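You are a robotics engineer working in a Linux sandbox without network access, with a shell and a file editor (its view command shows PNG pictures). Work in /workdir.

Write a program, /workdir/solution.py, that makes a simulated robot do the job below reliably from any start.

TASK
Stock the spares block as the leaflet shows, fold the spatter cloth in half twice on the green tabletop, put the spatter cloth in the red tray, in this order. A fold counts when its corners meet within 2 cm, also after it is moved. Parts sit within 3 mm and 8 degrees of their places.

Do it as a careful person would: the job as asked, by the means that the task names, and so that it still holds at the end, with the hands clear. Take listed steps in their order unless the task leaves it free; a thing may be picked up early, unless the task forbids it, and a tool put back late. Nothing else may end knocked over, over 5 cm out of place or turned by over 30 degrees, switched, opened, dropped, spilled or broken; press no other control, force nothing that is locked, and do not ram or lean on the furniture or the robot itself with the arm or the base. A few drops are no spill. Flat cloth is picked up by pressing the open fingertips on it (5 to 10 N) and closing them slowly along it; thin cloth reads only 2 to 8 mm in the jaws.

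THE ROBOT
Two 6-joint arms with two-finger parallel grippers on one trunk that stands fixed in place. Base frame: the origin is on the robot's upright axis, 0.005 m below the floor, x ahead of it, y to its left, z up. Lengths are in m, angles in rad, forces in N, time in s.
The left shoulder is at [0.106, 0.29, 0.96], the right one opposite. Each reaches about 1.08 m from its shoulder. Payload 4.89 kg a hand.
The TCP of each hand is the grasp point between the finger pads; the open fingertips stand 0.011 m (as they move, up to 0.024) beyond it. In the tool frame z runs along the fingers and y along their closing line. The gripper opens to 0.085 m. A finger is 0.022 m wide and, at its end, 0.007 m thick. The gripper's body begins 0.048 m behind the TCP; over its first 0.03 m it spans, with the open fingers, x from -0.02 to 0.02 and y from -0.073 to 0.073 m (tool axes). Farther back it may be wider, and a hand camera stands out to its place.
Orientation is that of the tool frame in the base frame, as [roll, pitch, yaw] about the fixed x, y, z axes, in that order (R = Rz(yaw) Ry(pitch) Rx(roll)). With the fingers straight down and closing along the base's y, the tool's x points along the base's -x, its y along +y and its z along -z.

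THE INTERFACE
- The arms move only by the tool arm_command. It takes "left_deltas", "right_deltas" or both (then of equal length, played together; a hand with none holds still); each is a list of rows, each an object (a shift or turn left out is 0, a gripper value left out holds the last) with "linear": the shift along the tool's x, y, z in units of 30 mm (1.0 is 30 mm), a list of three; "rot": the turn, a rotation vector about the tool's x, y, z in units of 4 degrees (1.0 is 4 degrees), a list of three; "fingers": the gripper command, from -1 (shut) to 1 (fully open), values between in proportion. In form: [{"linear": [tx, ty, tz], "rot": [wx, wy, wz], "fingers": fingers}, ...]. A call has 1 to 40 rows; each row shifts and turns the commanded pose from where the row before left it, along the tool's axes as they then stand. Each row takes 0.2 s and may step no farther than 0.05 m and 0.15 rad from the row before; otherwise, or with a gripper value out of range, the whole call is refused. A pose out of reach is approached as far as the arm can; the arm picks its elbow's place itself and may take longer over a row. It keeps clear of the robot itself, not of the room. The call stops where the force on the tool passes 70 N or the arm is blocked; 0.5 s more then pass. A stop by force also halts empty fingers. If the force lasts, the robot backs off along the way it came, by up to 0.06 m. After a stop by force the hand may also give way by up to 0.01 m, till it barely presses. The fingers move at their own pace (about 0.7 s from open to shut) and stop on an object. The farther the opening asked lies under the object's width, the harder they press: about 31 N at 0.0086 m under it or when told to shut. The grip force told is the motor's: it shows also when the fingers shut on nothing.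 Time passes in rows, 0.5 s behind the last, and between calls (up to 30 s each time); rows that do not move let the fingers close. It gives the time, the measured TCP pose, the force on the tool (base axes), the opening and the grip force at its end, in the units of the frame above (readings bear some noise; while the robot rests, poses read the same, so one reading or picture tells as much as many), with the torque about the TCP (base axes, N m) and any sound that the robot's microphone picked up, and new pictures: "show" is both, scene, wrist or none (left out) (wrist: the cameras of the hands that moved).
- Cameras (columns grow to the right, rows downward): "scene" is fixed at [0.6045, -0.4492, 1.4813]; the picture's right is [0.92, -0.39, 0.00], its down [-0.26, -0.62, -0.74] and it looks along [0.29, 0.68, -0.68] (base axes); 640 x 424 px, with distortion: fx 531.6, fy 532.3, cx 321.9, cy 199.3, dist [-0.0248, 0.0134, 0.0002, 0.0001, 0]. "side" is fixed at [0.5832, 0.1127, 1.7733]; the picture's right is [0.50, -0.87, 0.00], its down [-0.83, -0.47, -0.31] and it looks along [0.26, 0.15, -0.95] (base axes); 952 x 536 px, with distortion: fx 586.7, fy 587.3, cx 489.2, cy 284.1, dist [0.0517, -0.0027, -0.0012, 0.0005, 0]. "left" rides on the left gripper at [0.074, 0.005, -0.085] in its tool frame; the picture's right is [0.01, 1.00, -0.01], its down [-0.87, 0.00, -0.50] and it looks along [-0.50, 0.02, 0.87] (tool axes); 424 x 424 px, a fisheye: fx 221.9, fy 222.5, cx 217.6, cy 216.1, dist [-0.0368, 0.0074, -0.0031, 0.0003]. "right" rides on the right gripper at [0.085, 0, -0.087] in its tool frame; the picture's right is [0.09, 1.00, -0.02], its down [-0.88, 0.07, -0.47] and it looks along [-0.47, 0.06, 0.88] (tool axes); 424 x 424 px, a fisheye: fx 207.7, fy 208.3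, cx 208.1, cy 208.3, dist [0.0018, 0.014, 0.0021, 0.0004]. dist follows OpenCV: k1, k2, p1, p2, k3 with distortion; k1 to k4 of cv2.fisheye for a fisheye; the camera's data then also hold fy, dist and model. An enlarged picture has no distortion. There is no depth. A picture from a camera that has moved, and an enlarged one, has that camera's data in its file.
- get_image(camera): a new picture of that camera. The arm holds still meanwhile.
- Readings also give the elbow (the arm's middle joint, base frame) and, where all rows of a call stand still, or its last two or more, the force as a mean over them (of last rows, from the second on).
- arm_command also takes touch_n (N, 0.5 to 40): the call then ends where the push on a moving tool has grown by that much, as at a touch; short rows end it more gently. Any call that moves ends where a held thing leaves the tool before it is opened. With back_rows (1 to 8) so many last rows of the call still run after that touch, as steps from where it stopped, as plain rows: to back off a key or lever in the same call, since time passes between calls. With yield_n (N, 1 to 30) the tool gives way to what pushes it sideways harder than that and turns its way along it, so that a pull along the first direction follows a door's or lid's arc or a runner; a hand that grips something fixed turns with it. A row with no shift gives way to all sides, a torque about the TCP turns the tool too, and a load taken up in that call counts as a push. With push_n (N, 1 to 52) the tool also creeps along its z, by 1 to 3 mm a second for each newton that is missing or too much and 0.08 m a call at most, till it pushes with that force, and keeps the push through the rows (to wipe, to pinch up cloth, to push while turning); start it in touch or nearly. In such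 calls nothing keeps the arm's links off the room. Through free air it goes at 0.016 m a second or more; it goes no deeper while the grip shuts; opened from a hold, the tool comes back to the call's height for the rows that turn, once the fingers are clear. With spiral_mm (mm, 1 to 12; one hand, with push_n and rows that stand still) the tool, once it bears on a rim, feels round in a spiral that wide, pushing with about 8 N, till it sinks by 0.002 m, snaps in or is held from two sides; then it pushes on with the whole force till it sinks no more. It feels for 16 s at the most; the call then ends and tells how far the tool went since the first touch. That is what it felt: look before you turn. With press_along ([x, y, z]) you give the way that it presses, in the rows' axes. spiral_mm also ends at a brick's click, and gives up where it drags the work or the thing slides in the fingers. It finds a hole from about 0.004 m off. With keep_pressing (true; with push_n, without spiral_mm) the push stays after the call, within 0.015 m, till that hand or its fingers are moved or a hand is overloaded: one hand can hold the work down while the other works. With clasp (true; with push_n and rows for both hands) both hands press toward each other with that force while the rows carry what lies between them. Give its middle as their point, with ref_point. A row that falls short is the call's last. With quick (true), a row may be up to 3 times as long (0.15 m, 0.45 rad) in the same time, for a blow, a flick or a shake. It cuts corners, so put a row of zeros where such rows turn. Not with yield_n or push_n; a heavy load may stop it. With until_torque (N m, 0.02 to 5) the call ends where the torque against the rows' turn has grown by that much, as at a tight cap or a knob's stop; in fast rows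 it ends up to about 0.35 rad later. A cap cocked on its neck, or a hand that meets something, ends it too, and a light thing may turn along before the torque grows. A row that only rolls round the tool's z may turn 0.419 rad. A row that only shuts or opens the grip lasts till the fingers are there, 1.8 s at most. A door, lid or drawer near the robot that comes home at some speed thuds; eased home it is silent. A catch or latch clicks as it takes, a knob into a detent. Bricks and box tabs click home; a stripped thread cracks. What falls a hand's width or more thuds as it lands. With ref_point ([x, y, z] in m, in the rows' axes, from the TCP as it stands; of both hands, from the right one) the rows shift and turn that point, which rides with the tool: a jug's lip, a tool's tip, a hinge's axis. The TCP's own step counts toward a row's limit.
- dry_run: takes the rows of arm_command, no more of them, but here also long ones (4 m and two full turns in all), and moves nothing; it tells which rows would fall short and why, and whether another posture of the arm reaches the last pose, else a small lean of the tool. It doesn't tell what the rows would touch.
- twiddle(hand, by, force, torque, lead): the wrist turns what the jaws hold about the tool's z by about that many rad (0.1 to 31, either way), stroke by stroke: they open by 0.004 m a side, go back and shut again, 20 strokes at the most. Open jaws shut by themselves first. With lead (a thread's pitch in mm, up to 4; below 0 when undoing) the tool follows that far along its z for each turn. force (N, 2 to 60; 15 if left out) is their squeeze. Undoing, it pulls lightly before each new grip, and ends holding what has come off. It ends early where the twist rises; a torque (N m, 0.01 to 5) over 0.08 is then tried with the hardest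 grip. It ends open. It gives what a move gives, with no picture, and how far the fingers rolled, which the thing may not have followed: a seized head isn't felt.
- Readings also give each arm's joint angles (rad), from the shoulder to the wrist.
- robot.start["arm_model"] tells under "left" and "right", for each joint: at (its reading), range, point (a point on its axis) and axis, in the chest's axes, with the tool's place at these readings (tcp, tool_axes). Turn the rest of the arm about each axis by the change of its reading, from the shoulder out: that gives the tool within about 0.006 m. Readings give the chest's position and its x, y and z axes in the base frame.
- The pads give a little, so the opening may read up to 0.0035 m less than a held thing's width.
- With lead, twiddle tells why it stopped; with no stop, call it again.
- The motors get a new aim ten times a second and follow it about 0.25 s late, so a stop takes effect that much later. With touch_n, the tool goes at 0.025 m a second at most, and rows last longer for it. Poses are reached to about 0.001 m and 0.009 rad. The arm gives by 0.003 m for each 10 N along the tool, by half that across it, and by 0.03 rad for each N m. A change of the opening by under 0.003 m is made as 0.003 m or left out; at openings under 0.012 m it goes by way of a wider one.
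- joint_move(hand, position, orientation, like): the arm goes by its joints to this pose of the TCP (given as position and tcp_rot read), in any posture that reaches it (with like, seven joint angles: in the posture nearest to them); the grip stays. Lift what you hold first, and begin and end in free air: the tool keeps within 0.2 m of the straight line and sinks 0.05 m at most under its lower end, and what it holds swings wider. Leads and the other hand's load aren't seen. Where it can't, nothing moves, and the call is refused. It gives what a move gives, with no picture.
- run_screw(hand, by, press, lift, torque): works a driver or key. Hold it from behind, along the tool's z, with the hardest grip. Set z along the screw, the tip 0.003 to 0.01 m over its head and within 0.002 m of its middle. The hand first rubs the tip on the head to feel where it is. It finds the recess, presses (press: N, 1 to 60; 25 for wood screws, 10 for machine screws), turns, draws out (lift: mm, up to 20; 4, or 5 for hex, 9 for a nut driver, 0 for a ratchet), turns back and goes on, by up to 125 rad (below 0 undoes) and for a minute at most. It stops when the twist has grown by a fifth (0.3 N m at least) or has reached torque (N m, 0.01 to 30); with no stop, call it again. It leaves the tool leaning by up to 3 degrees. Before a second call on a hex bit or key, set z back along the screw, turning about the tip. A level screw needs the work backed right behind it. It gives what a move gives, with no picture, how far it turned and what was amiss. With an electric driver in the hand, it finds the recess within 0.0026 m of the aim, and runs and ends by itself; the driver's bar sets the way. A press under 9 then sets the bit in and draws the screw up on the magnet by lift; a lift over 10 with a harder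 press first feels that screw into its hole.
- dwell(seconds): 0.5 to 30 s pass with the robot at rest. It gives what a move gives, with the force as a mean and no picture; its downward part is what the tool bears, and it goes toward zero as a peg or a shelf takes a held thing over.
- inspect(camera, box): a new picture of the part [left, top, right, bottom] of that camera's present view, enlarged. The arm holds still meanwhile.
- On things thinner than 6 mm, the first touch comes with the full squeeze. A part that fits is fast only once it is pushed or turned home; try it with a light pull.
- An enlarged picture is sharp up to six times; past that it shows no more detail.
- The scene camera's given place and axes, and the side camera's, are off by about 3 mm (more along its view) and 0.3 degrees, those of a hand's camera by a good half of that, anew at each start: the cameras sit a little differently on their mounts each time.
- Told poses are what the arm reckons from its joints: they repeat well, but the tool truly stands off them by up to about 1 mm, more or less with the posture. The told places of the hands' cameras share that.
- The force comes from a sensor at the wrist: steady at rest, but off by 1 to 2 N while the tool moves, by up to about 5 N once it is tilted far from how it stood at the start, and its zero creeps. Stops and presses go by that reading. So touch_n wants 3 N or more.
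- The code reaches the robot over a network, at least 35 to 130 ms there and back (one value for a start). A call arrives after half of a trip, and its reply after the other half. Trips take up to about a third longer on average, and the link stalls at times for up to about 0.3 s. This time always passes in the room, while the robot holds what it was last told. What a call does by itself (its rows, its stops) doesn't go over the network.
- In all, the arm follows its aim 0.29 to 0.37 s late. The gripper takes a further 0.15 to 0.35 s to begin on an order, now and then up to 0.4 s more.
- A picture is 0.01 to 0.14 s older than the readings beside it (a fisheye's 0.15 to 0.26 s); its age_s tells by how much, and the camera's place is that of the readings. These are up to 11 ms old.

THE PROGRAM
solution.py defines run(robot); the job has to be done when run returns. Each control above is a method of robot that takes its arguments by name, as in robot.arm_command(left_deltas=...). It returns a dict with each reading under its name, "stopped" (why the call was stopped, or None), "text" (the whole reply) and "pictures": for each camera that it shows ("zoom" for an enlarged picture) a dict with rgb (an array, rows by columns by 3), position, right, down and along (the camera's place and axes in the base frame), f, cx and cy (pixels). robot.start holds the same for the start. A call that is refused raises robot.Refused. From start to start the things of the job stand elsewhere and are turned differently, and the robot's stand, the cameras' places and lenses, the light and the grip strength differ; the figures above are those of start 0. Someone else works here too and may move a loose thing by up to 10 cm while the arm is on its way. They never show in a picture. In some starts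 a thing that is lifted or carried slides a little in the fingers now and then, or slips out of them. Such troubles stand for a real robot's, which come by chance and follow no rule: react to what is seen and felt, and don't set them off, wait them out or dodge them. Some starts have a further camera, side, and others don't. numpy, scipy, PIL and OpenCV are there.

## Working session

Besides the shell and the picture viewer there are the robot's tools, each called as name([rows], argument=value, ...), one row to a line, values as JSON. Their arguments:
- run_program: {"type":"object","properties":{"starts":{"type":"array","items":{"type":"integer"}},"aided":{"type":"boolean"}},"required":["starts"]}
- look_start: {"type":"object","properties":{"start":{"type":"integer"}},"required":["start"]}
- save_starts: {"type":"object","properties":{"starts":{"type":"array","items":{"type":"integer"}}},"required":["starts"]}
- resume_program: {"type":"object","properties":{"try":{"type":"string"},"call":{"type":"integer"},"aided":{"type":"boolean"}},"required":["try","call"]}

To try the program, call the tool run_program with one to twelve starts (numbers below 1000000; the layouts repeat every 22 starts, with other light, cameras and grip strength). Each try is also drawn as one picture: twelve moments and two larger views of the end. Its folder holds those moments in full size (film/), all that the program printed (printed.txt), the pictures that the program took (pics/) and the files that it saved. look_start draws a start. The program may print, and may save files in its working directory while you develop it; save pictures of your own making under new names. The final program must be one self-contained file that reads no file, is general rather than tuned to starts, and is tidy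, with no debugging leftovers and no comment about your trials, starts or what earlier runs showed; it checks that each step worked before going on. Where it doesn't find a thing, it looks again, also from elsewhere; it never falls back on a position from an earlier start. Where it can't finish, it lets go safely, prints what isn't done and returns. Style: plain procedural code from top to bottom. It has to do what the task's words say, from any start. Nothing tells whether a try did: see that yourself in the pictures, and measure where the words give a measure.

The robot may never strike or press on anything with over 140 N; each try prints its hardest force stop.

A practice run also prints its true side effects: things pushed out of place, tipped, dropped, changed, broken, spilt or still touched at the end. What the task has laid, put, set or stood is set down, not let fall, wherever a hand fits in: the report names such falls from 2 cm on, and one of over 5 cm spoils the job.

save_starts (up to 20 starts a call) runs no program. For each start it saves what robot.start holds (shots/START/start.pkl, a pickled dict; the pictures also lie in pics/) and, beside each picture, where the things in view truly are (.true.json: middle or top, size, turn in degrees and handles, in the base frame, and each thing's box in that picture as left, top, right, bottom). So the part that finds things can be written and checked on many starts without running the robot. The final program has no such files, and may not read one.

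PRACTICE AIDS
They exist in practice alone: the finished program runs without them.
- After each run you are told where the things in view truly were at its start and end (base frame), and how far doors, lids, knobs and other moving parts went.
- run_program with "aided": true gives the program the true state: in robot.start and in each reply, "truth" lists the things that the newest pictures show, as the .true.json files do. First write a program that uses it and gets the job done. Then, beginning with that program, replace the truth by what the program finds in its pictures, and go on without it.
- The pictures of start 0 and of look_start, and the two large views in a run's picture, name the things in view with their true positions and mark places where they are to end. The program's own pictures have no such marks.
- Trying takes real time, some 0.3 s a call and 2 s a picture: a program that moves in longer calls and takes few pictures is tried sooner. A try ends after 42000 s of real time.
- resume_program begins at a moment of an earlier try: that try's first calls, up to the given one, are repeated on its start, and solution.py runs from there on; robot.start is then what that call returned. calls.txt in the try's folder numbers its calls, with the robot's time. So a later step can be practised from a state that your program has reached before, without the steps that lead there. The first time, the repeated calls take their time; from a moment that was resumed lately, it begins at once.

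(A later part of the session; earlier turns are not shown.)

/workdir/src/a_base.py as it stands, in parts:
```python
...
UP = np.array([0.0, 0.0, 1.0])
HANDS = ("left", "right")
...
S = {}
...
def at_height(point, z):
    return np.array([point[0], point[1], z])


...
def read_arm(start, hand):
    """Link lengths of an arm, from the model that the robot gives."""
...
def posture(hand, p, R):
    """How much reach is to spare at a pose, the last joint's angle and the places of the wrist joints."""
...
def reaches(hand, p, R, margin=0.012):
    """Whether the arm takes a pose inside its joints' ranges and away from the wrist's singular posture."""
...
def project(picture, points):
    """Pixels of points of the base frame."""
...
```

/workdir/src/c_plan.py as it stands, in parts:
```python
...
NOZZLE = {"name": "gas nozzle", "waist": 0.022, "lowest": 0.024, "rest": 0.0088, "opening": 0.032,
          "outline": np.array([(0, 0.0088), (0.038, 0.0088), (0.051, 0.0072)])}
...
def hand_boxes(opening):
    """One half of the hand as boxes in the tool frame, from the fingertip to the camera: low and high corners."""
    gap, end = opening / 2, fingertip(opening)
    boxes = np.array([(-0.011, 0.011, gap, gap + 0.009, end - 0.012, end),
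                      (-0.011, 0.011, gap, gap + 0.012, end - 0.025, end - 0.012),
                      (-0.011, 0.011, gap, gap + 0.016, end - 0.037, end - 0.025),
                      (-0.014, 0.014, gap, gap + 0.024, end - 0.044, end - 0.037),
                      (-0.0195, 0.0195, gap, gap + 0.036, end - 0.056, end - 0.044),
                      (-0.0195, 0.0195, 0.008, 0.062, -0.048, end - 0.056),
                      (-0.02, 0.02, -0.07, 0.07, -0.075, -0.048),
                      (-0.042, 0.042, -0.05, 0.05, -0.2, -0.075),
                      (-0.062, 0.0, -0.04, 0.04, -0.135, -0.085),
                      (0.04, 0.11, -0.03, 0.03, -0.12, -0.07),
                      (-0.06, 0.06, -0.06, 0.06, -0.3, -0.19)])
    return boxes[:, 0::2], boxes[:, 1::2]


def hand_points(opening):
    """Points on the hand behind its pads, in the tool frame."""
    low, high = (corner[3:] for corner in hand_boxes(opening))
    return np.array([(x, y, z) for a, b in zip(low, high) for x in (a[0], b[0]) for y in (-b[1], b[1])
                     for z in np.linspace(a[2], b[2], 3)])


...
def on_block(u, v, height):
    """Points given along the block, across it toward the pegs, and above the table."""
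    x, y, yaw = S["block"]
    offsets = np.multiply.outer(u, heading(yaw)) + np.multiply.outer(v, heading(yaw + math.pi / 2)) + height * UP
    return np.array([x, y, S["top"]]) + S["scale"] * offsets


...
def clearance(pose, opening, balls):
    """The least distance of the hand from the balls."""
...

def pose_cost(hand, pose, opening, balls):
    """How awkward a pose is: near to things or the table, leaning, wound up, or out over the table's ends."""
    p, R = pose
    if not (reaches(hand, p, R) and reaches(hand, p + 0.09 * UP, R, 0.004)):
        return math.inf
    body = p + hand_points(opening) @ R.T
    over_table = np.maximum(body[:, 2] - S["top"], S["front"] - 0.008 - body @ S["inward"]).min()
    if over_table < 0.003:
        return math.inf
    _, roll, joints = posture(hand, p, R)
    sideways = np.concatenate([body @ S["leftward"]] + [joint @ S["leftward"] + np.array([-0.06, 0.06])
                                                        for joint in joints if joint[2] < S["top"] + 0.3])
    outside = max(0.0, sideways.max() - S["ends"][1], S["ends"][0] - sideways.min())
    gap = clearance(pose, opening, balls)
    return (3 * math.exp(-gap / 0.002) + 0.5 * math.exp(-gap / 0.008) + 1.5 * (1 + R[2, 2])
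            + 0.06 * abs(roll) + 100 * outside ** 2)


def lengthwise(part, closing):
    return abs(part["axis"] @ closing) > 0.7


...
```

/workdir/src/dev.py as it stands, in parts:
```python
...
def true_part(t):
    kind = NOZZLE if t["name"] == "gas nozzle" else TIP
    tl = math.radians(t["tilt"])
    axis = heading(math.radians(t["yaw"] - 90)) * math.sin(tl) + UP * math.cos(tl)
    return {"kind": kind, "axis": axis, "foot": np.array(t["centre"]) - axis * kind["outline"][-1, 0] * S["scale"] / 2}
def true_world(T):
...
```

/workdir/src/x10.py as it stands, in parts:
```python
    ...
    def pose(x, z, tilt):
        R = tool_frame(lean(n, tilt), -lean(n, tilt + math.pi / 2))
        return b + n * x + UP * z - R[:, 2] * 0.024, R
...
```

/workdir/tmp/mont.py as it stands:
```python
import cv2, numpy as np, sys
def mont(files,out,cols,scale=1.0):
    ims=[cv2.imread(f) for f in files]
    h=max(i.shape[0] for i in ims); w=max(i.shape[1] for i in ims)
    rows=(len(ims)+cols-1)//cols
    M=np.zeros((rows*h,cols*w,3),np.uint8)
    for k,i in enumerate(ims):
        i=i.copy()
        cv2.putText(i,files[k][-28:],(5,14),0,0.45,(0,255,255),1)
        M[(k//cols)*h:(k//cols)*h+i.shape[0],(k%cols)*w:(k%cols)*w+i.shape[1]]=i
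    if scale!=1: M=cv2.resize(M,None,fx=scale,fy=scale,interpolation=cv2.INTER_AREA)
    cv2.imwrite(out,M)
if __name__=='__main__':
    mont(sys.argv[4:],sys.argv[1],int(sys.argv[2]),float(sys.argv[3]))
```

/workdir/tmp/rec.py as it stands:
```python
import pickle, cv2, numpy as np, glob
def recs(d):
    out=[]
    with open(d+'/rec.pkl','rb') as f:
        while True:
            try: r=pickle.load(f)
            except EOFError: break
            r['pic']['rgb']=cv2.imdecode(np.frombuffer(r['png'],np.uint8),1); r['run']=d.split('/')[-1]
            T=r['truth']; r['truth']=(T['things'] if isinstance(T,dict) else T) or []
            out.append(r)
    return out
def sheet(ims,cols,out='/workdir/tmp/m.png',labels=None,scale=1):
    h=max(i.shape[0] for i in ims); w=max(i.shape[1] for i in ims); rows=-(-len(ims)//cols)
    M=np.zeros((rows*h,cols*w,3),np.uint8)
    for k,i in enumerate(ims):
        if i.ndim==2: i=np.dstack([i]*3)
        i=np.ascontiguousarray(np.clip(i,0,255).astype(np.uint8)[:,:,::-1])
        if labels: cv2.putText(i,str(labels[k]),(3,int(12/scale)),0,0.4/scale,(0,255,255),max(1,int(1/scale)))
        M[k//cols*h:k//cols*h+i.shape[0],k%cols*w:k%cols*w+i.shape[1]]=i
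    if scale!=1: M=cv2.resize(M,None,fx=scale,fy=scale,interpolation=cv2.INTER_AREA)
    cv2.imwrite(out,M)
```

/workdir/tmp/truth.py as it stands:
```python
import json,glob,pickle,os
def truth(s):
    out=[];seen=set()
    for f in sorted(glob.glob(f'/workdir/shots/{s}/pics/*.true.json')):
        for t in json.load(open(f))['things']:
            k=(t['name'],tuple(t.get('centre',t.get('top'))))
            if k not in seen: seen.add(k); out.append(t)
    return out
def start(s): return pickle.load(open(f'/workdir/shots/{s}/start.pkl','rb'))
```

```bash
cd /workdir; for d in runs/021_*; do echo $d; grep -E "STOP|SOUND|MOVED|SLID|RESURVEY|NOPLAN|not seen|flipped" $d/log.txt | cut -c1-230; done
```

```text
runs/021_start1
  STOP 30 ['move_together', 'move', 'seat_part'] stopped in row 4 (left hand): the held thing left the tool; the commanded pose is now the measured one
  RESURVEY [('g', [0.93, 0.169, 0.795], 0), ('g', [0.801, -0.019, 0.771], 0), ('g', [0.665, -0.146, 0.771], 0), ('g', [0.877, -0.024, 0.753], 90)]
  SLID 51
runs/021_start13
runs/021_start17
  STOP 17 ['move_together', 'move', 'seat_part'] stopped in row 4 (left hand): the held thing left the tool; the commanded pose is now the measured one
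  RESURVEY [('g', [0.689, 0.375, 0.763], 0), ('g', [0.685, 0.497, 0.763], 0), ('g', [0.728, 0.402, 0.763], 0), ('g', [0.657, 0.259, 0.763], 0)]
runs/021_start2
  MOVED [-0.6427 -2.766   0.    ] -111.0 90 [0.734, 0.745] 96
runs/021_start21
  SLID 80
runs/021_start3
  STOP 97 ['move_together', 'move', 'take'] stopped in row 21 (left hand): the arm was blocked; the commanded pose is now the measured one
  STOP 98 ['move_together', 'move', 'take'] stopped in row 12 (left hand): the arm was blocked (forearm on something outside); the commanded pose is now t
  STOP 99 ['move_together', 'move', 'take'] stopped in row 1 (left hand): the arm was blocked (forearm on something outside); the commanded pose is now th
  RESURVEY [('c', [0.789, 0.309, 0.777], 0), ('c', [0.697, 0.226, 0.75], 90), ('c', [0.792, 0.183, 0.75], 90), ('c', [0.715, 0.283, 0.75], 90)]
  STOP 107 ['move_together', 'move', 'take'] stopped in row 34 (left hand): the arm was blocked; the commanded pose is now the measured one
  STOP 108 ['move_together', 'move', 'take'] stopped in row 13 (left hand): the arm was blocked (forearm on something outside); the commanded pose is now t
  STOP 109 ['move_together', 'move', 'take'] stopped in row 1 (left hand): the arm was blocked (forearm on something outside); the commanded pose is now th
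  RESURVEY [('c', [0.789, 0.309, 0.777], 0), ('c', [0.697, 0.226, 0.75], 90), ('c', [0.792, 0.183, 0.75], 90), ('c', [0.715, 0.283, 0.75], 90)]
  STOP 117 ['move_together', 'move', 'take'] stopped in row 34 (left hand): the arm was blocked; the commanded pose is now the measured one
  STOP 118 ['move_together', 'move', 'take'] stopped in row 15 (left hand): the arm was blocked; the commanded pose is now the measured one
  STOP 119 ['move_together', 'move', 'take'] stopped in row 1 (left hand): the arm was blocked (forearm on something outside); the commanded pose is now th
  RESURVEY [('c', [0.789, 0.309, 0.777], 0), ('c', [0.697, 0.226, 0.75], 90), ('c', [0.792, 0.183, 0.75], 90), ('c', [0.713, 0.276, 0.75], 90)]
  STOP 127 ['move_together', 'move', 'take'] stopped in row 20 (left hand): the arm was blocked; the commanded pose is now the measured one
  STOP 128 ['move_together', 'move', 'take'] stopped in row 17 (left hand): the arm was blocked (forearm on something outside); the commanded pose is now t
  STOP 129 ['move_together', 'move', 'take'] stopped in row 1 (left hand): the arm was blocked (forearm on something outside); the commanded pose is now th
  RESURVEY [('c', [0.789, 0.309, 0.777], 0), ('c', [0.697, 0.226, 0.75], 90), ('c', [0.792, 0.183, 0.75], 90), ('c', [0.713, 0.276, 0.75], 90)]
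  STOP 137 ['move_together', 'move', 'take'] stopped in row 20 (left hand): the arm was blocked; the commanded pose is now the measured one
  STOP 138 ['move_together', 'move', 'take'] stopped in row 9 (left hand): the arm was blocked (forearm on something outside); the commanded pose is now th
  RESURVEY [('c', [0.789, 0.309, 0.777], 0), ('c', [0.697, 0.226, 0.75], 90), ('c', [0.792, 0.183, 0.75], 90), ('c', [0.713, 0.276, 0.75], 90)]
  STOP 147 ['move_together', 'move', 'take'] stopped in row 20 (left hand): the arm was blocked; the commanded pose is now the measured one
  STOP 148 ['move_together', 'move', 'take'] stopped in row 9 (left hand): the arm was blocked (forearm on something outside); the commanded pose is now th
  STOP 149 ['move_together', 'move', 'take'] stopped in row 1 (left hand): the arm was blocked (forearm on something outside); the commanded pose is now th
  RESURVEY [('c', [0.789, 0.309, 0.777], 0), ('c', [0.697, 0.226, 0.75], 90), ('c', [0.792, 0.183, 0.75], 90), ('c', [0.713, 0.276, 0.75], 90)]
  STOP 157 ['move_together', 'move', 'take'] stopped in row 20 (left hand): the arm was blocked; the commanded pose is now the measured one
  STOP 158 ['move_together', 'move', 'take'] stopped in row 9 (left hand): the arm was blocked (forearm on something outside); the commanded pose is now th
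  STOP 159 ['move_together', 'move', 'take'] stopped in row 1 (left hand): the arm was blocked (forearm on something outside); the commanded pose is now th
  RESURVEY [('c', [0.789, 0.309, 0.777], 0), ('c', [0.697, 0.226, 0.75], 90), ('c', [0.792, 0.183, 0.75], 90), ('c', [0.713, 0.276, 0.75], 90)]
  STOP 167 ['move_together', 'move', 'take'] stopped in row 20 (left hand): the arm was blocked; the commanded pose is now the measured one
  STOP 168 ['move_together', 'move', 'take'] stopped in row 9 (left hand): the arm was blocked (forearm on something outside); the commanded pose is now th
  STOP 171 ['move_together', 'move'] stopped in row 2 (left hand): the arm was blocked; the commanded pose is now the measured one
  RESURVEY [('c', [0.789, 0.309, 0.777], 0), ('c', [0.697, 0.226, 0.75], 90), ('c', [0.792, 0.183, 0.75], 90), ('c', [0.713, 0.276, 0.75], 90)]
  STOP 177 ['move_together', 'move', 'take'] stopped in row 20 (left hand): the arm was blocked; the commanded pose is now the measured one
  STOP 178 ['move_together', 'move', 'take'] stopped in row 9 (left hand): the arm was blocked (forearm on something outside); the commanded pose is now th
  STOP 181 ['move_together', 'move'] stopped in row 2 (left hand): the arm was blocked (forearm on something outside); the commanded pose is now th
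  RESURVEY [('c', [0.789, 0.309, 0.777], 0), ('c', [0.697, 0.226, 0.75], 90), ('c', [0.792, 0.183, 0.75], 90), ('c', [0.713, 0.276, 0.75], 90)]
runs/021_start5
  STOP 30 ['move_together', 'move', 'seat_part'] stopped in row 5 (right hand): the held thing left the tool; the commanded pose is now the measured one
  RESURVEY [('g', [0.864, -0.144, 0.788], 0), ('g', [0.618, -0.265, 0.765], 0), ('g', [0.765, -0.131, 0.748], 90), ('g', [0.584, -0.312, 0.765], 0)]
  SLID 43
runs/021_start7
```

```bash
cd /workdir
python3 tmp/mont.py tmp/m.png 3 0.8 $(ls runs/021_start3/film/*.png | sed -n '6,8p;10,12p'); sed -n 20,32p runs/021_start3/log.txt | cut -c1-120; tail -4 runs/021_start1/log.txt; tail -4 runs/021_start5/log.txt;  grep -h -B1 -A3 SLID runs/021_start21/log.txt; cat runs/021_*/log.txt | grep -E "in hand" | awk '{$1=$2=$3="";print}' | grep -v "w 0.01[6-9]" | tr -s ' ' | paste - - ; cat runs/021_*/log.txt | grep spiral | tr -s ' ' | paste - - - -
```

```text
  down [ 0.4 -0.4 27.9] True [-0.2 -0.5 19.9]
  RESULT ([0.4, 0.4, -0.2], 0) t 88.6 call 63
contact tip 3 [0.7269 0.2737 0.75  ]
  take 0 False [ 0.3 -0.3  0.3] w 0.0132
  take -1.33 True [ 0.4  0.3 -2.4] w 0.0132
  in hand err [ 0.6 -0.  -0.5] tilt 0 roll 2.62 w 0.0132
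  down [0.2 0.1 3. ] True [ 0.   0.3 -0.9]
  spiral [ -1.8  -1.  -12.8] 5.6
  RESULT ([-1.4, -1.4, -11.0], 0) t 135.6 call 86
contact tip 2 [0.8917 0.1936 0.75  ]
  take -0.25 False [ 0.3 -0.4 -0.2] w 0.0132
  STOP 97 ['move_together', 'move', 'take'] stopped in row 21 (left hand): the arm was blocked; the commanded pose is no
  STOP 98 ['move_together', 'move', 'take'] stopped in row 12 (left hand): the arm was blocked (forearm on something out
  take 0.25 False [0.1 0.4 0.1] w 0.0167
  take 1.33 True [-0.2 -0.4 -2.4] w 0.0167
  in hand err [-13.5  -0.3 -51.3] tilt 180 roll -1.28 w 0.0167
  SLID 51
gas nozzle 1 [ 0.7895 -0.1362  0.748 ]
  take -1.33 True [-0.3 -0.3 -2.2] w 0.016
  in hand err [ 12.6  -1.3 -48.6] tilt 180 roll 1.9 w 0.016
  SLID 43
  in hand err [-2.1 -0.1  5. ] tilt 1 roll -1.85 w 0.0115
  SLID 80
  down [0.8 0.2 4.2] True [ 0.4  0.4 -0.5]
  spiral [  1.7   2.1 -12.5] 5.7
  RESULT ([1.6, 1.1, -11.8], 0) t 124.9 call 86
 [-0.5 0.7 0.3] tilt 0 roll 2.64 w 0.014	 [-1. 0.9 0.7] tilt 1 roll 2.87 w 0.014
 [-0.2 -0.3 1.4] tilt 1 roll 2.8 w 0.014	 [-0.1 1.1 0.6] tilt 0 roll 2.73 w 0.014
 [-0.3 1.2 0.6] tilt 1 roll 2.54 w 0.0128	 [-0.9 0.5 -0.5] tilt 1 roll 2.76 w 0.0128
 [-0.7 0. -0.5] tilt 0 roll 2.71 w 0.0124	 [-0.6 0. -0.4] tilt 0 roll 2.65 w 0.0128
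 [-0.4 0. 0.1] tilt 0 roll -2.03 w 0.0131	 [-0.2 0.7 -0. ] tilt 0 roll -2.05 w 0.0131
 [-1.1 -0.1 -0.2] tilt 1 roll -2.09 w 0.0131	 [-0.8 0.7 0.5] tilt 0 roll -2.12 w 0.0131
 [-2.1 -0.1 5. ] tilt 1 roll -1.85 w 0.0115	 [-0.8 0.1 0.2] tilt 1 roll -1.58 w 0.0131
 [-0.6 0.5 1.4] tilt 1 roll -1.6 w 0.0131	 [ 0.1 -0.2 0.3] tilt 1 roll -1.6 w 0.0131
 [ 0.3 -1.2 0.1] tilt 0 roll -1.42 w 0.0158	 [-0.8 -0.6 0.3] tilt 0 roll -1.36 w 0.0158
 [ 0.6 -0. -0.5] tilt 0 roll 2.62 w 0.0132	 [-0.4 -0.7 -0. ] tilt 1 roll 2.48 w 0.0141
 [0.5 0.3 0.5] tilt 1 roll -0.16 w 0.0141	 [-0.1 -0.4 -0.2] tilt 0 roll 2.91 w 0.0141
 [-0.9 -0.1 0.2] tilt 1 roll 2.55 w 0.0141	
 spiral [ 0.5 2.8 -11.7] 5.9	 spiral [ -0.3 2.1 -12.7] 18.2	 spiral [ -1.1 0.7 -11.3] 5.8	 spiral [ -1.5 0.9 -11.8] 6.1
 spiral [ 3.3 1.5 -7.6] 11.5	 spiral [ 0.4 0.7 -11.7] 3.3	 spiral [-2.1 1.6 -8.2] 10.3	 spiral [ -0.9 -1.6 -11.7] 4.7
 spiral [ 1.7 2.1 -12.5] 5.7	 spiral [ 0.3 0.2 -11.4] 2.7	 spiral [ -1.4 -1.2 -11.5] 6.6	 spiral [ -1.8 -1. -12.8] 5.6
 spiral [ -0.3 0.7 -12.3] 4.3	 spiral [ -0.5 0.9 -11.2] 6.0	 spiral [ -0.6 -0.5 -11.6] 3.7	 spiral [ 0. -0.8 -11.7] 3.8
```

View /workdir/tmp/m.png

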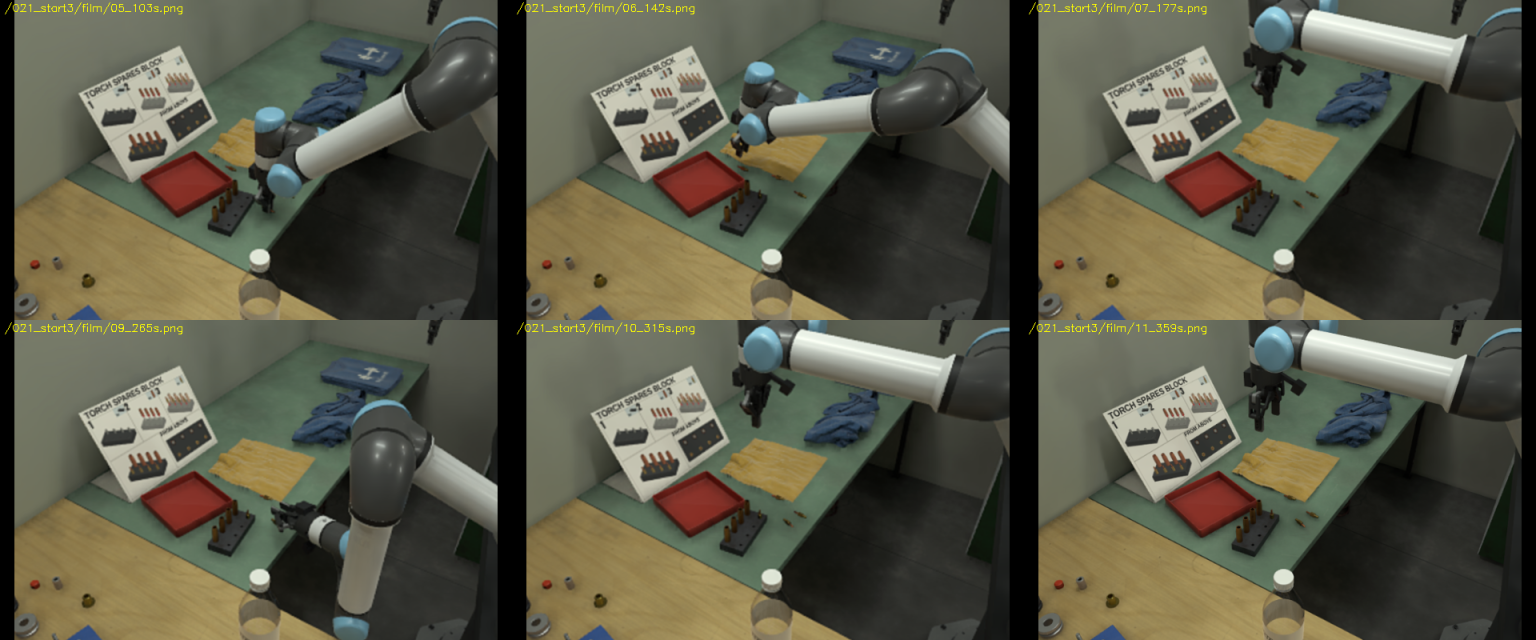

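```bash
cd /workdir
python3 - <<'E'
s=open('src/c_plan.py').read()
a=s.index('def pose_cost'); b=s.index('def lengthwise')
s=s[:a]+'''def room_cost(hand, pose, opening):
    """Infinite where the hand or the wrist would meet the table or what adjoins it; grows beyond the table's ends."""
    p, R = pose
    body = np.vstack([p + hand_points(opening) @ R.T, posture(hand, p, R)[2]])
    radius = np.append(np.zeros(len(body) - 3), [0.065] * 3)
    height, sideways = body[:, 2] - radius - S["top"], body @ S["leftward"]
    outside = np.maximum(sideways - S["ends"][1], S["ends"][0] - sideways) + radius
    over_table = body @ S["inward"] + radius > S["front"] - 0.011
    if np.any((over_table & (height < 0.003)) | ((outside > -0.03) & (height < 0.02))):
        return math.inf
    return 20 * np.max(outside - 0.05, where=height < 0.29, initial=0.0)


def pose_cost(hand, pose, opening, balls):
    """How awkward a pose is: near to things, leaning, wound up, or out over the table's ends."""
    p, R = pose
    if not (reaches(hand, p, R) and reaches(hand, p + 0.09 * UP, R, 0.004)):
        return math.inf
    gap = clearance(pose, opening, balls)
    return (3 * math.exp(-gap / 0.002) + 0.5 * math.exp(-gap / 0.008) + 1.5 * (1 + R[2, 2])
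            + 0.06 * abs(posture(hand, p, R)[1]) + room_cost(hand, pose, opening))


'''+s[b:]
s=s.replace('''
                      (-0.06, 0.06, -0.06, 0.06, -0.3, -0.19)])''','])').replace('(0.04, 0.11, -0.03, 0.03, -0.12, -0.07),])','(0.04, 0.11, -0.03, 0.03, -0.12, -0.07)])')
open('src/c_plan.py','w').write(s)
s=open('src/dev.py').read()
s=s.replace('t["yaw"] - 90)) * math.sin(tl)','t["yaw"] + (90 if kind is NOZZLE else -90))) * math.sin(tl)')
open('src/dev.py','w').write(s)
E
cd tmp; python3 plantest.py 0 1 3 8 12 13 16; cat > cols.py <<'E'
from truth import *
from rec import *
exec(''.join(open('/workdir/src/'+f).read() for f in ('a_base.py','c_plan.py','dev.py')))
rng=np.random.default_rng(0); out={}
for s in range(40):
    st=start(s); true_world(truth(s)); n,e=S['inward'],S['leftward']; z=S['top']
    J=lambda r:np.c_[rng.uniform(-r,r,(60,2)),np.zeros(60)]
    P={'table':at_height(n*(S['front']+.12)+e*(S['ends'][1]-.24),z)+J(.05),'cloth':S['cloth'].mean(0)+J(.08),'tray':S['tray'].mean(0)+J(.05),'block':on_block(0.,0.,.023)+J(.015),
       'wood':at_height(n*(S['front']+.1)+e*(S['ends'][1]+.06),z)+J(.03),'floor':at_height(n*(S['front']-.1)+e*(S['ends'][1]-.3),z)+J(.04)}
    for cam,p in st['pictures'].items():
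        c={}
        for k,X in P.items():
            px=project(p,X).round().astype(int); h,w=p['rgb'].shape[:2]
            if (px.min(0)>=0).all() and px[:,0].max()<w and px[:,1].max()<(h if cam in('scene','side') else 270): c[k]=np.log(np.median(p['rgb'][px[:,1],px[:,0]],0)+6.)
        if 'table' not in c or c['table'][1]-c['table'][0]<.03 or c['table'][1]<c['table'][2]: continue
        f=lambda v:(v[0]-v[1],v[2]-v[1],v.mean())
        out.setdefault('table abs',[]).append(f(c['table']))
        for k in c: out.setdefault(k,[]).append(f(c[k]-c['table']))
for k,v in out.items(): print(k,len(v),[np.percentile(np.array(v)[:,i],[0,5,50,95,100]).round(2).tolist() for i in range(3)])
print({h:(S.get('arm') or {hh:read_arm(st,hh) for hh in HANDS})[h] for h in HANDS})
E
python3 cols.py
```

```text
0 left  .2/0 .6/.2 .2/0 .3/-.2 [2.0 0 .06] 1.7/-1.33 [2.1 0 .06] 1.8/-1.33 [2.6 0 .06] 1.8/-1.33 [2.1 0 .06] 1.9/-1.33 4
1 left  1.0/-.4 .7/-.4 .3/-.2 .1/0 [5.0 0 .06] 4.5/-1.2 [4.2 -.25 .03] 3.4/-1.45 [3.3 0 .03] 2.7/-1.45 [2.5 -.25 .03] 1.8/-1.45 3
3 left  .2/0 .3/0 .8/-.4 .3/-.2 [2.1 0 .06] 1.7/-1.33 [2.7 -.25 .03] 1.7/-1.45 [2.5 0 .03] 1.9/-1.33 [2.3 0 .06] 2.0/-1.33 5
8 left  .8/-.4 .1/0 .8/-.4 .3/-.2 [2.1 0 .06] 1.7/-1.33 [2.1 0 .06] 1.8/-1.33 [2.5 0 .06] 2.1/-1.2 [2.2 0 .06] 1.9/-1.33 3
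12 right  1.1/-.4 .3/-.2 .3/-.2 .1/0 [2.5 0 .03] 1.7/-1.33 [2.3 0 .03] 1.8/1.33 [2.3 0 .03] 1.8/1.33 [2.2 0 .03] 1.8/1.33 3
13 left  .4/.2 .6/-.2 .1/0 .1/0 [4.8 0L .03] 2.1/-1.2 [3.1 -.25 .06] 2.1/-1.2 [2.9 0 .06] 1.8/-1.33 [2.0 0 .06] 1.7/-1.33 5
16 left  .2/0 .8/-.4 .2/0 .3/-.2 [3.2 .5 .06] 1.7/-1.33 [2.2 0 .06] 1.8/-1.33 [2.1 0 .06] 1.8/-1.33 [2.2 0 .06] 1.8/-1.33 5
table abs 102 [[-0.28, -0.24, -0.16, -0.06, -0.05], [-0.32, -0.28, -0.16, -0.07, -0.03], [4.29, 4.41, 4.64, 4.91, 5.12]]
table 102 [[0.0, 0.0, 0.0, 0.0, 0.0], [0.0, 0.0, 0.0, 0.0, 0.0], [0.0, 0.0, 0.0, 0.0, 0.0]]
cloth 79 [[0.27, 0.33, 0.43, 0.51, 0.55], [-0.94, -0.74, -0.49, -0.28, -0.17], [-0.18, -0.1, 0.05, 0.28, 0.59]]
tray 73 [[0.85, 0.89, 1.14, 1.44, 1.66], [-0.65, -0.28, 0.11, 0.41, 0.54], [-0.39, -0.35, -0.18, 0.05, 0.18]]
block 94 [[0.04, 0.1, 0.17, 0.21, 0.24], [0.01, 0.14, 0.18, 0.23, 0.27], [-0.98, -0.56, -0.27, -0.03, 0.06]]
wood 59 [[0.18, 0.22, 0.3, 0.42, 0.48], [-0.45, -0.32, -0.14, 0.02, 0.12], [-1.08, 0.08, 0.29, 0.52, 0.63]]
floor 101 [[0.06, 0.15, 0.21, 0.35, 0.45], [-0.36, -0.17, 0.08, 0.15, 0.17], [-1.83, -1.59, -0.94, -0.55, -0.43]]
{'left': {'shoulder': array([0.06  , 0.42  , 0.9602]), 'upper': np.float64(0.4250074756666177), 'fore': np.float64(0.392067607134554), 'offset': np.float64(-0.13396321999999997), 'wrist': np.float64(0.09996592), 'tool': np.float64(0.24197325999999997), 'bend': [-1.15192, 4.76475], 'roll': 3.05433}, 'right': {'shoulder': array([ 0.06  , -0.42  ,  0.9602]), 'upper': np.float64(0.4250309817428652), 'fore': np.float64(0.3919781851441614), 'offset': np.float64(0.13396886), 'wrist': np.float64(0.09996963000000006), 'tool': np.float64(0.24205338), 'bend': [-1.15192, 4.76475], 'roll': 3.05433}}
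```

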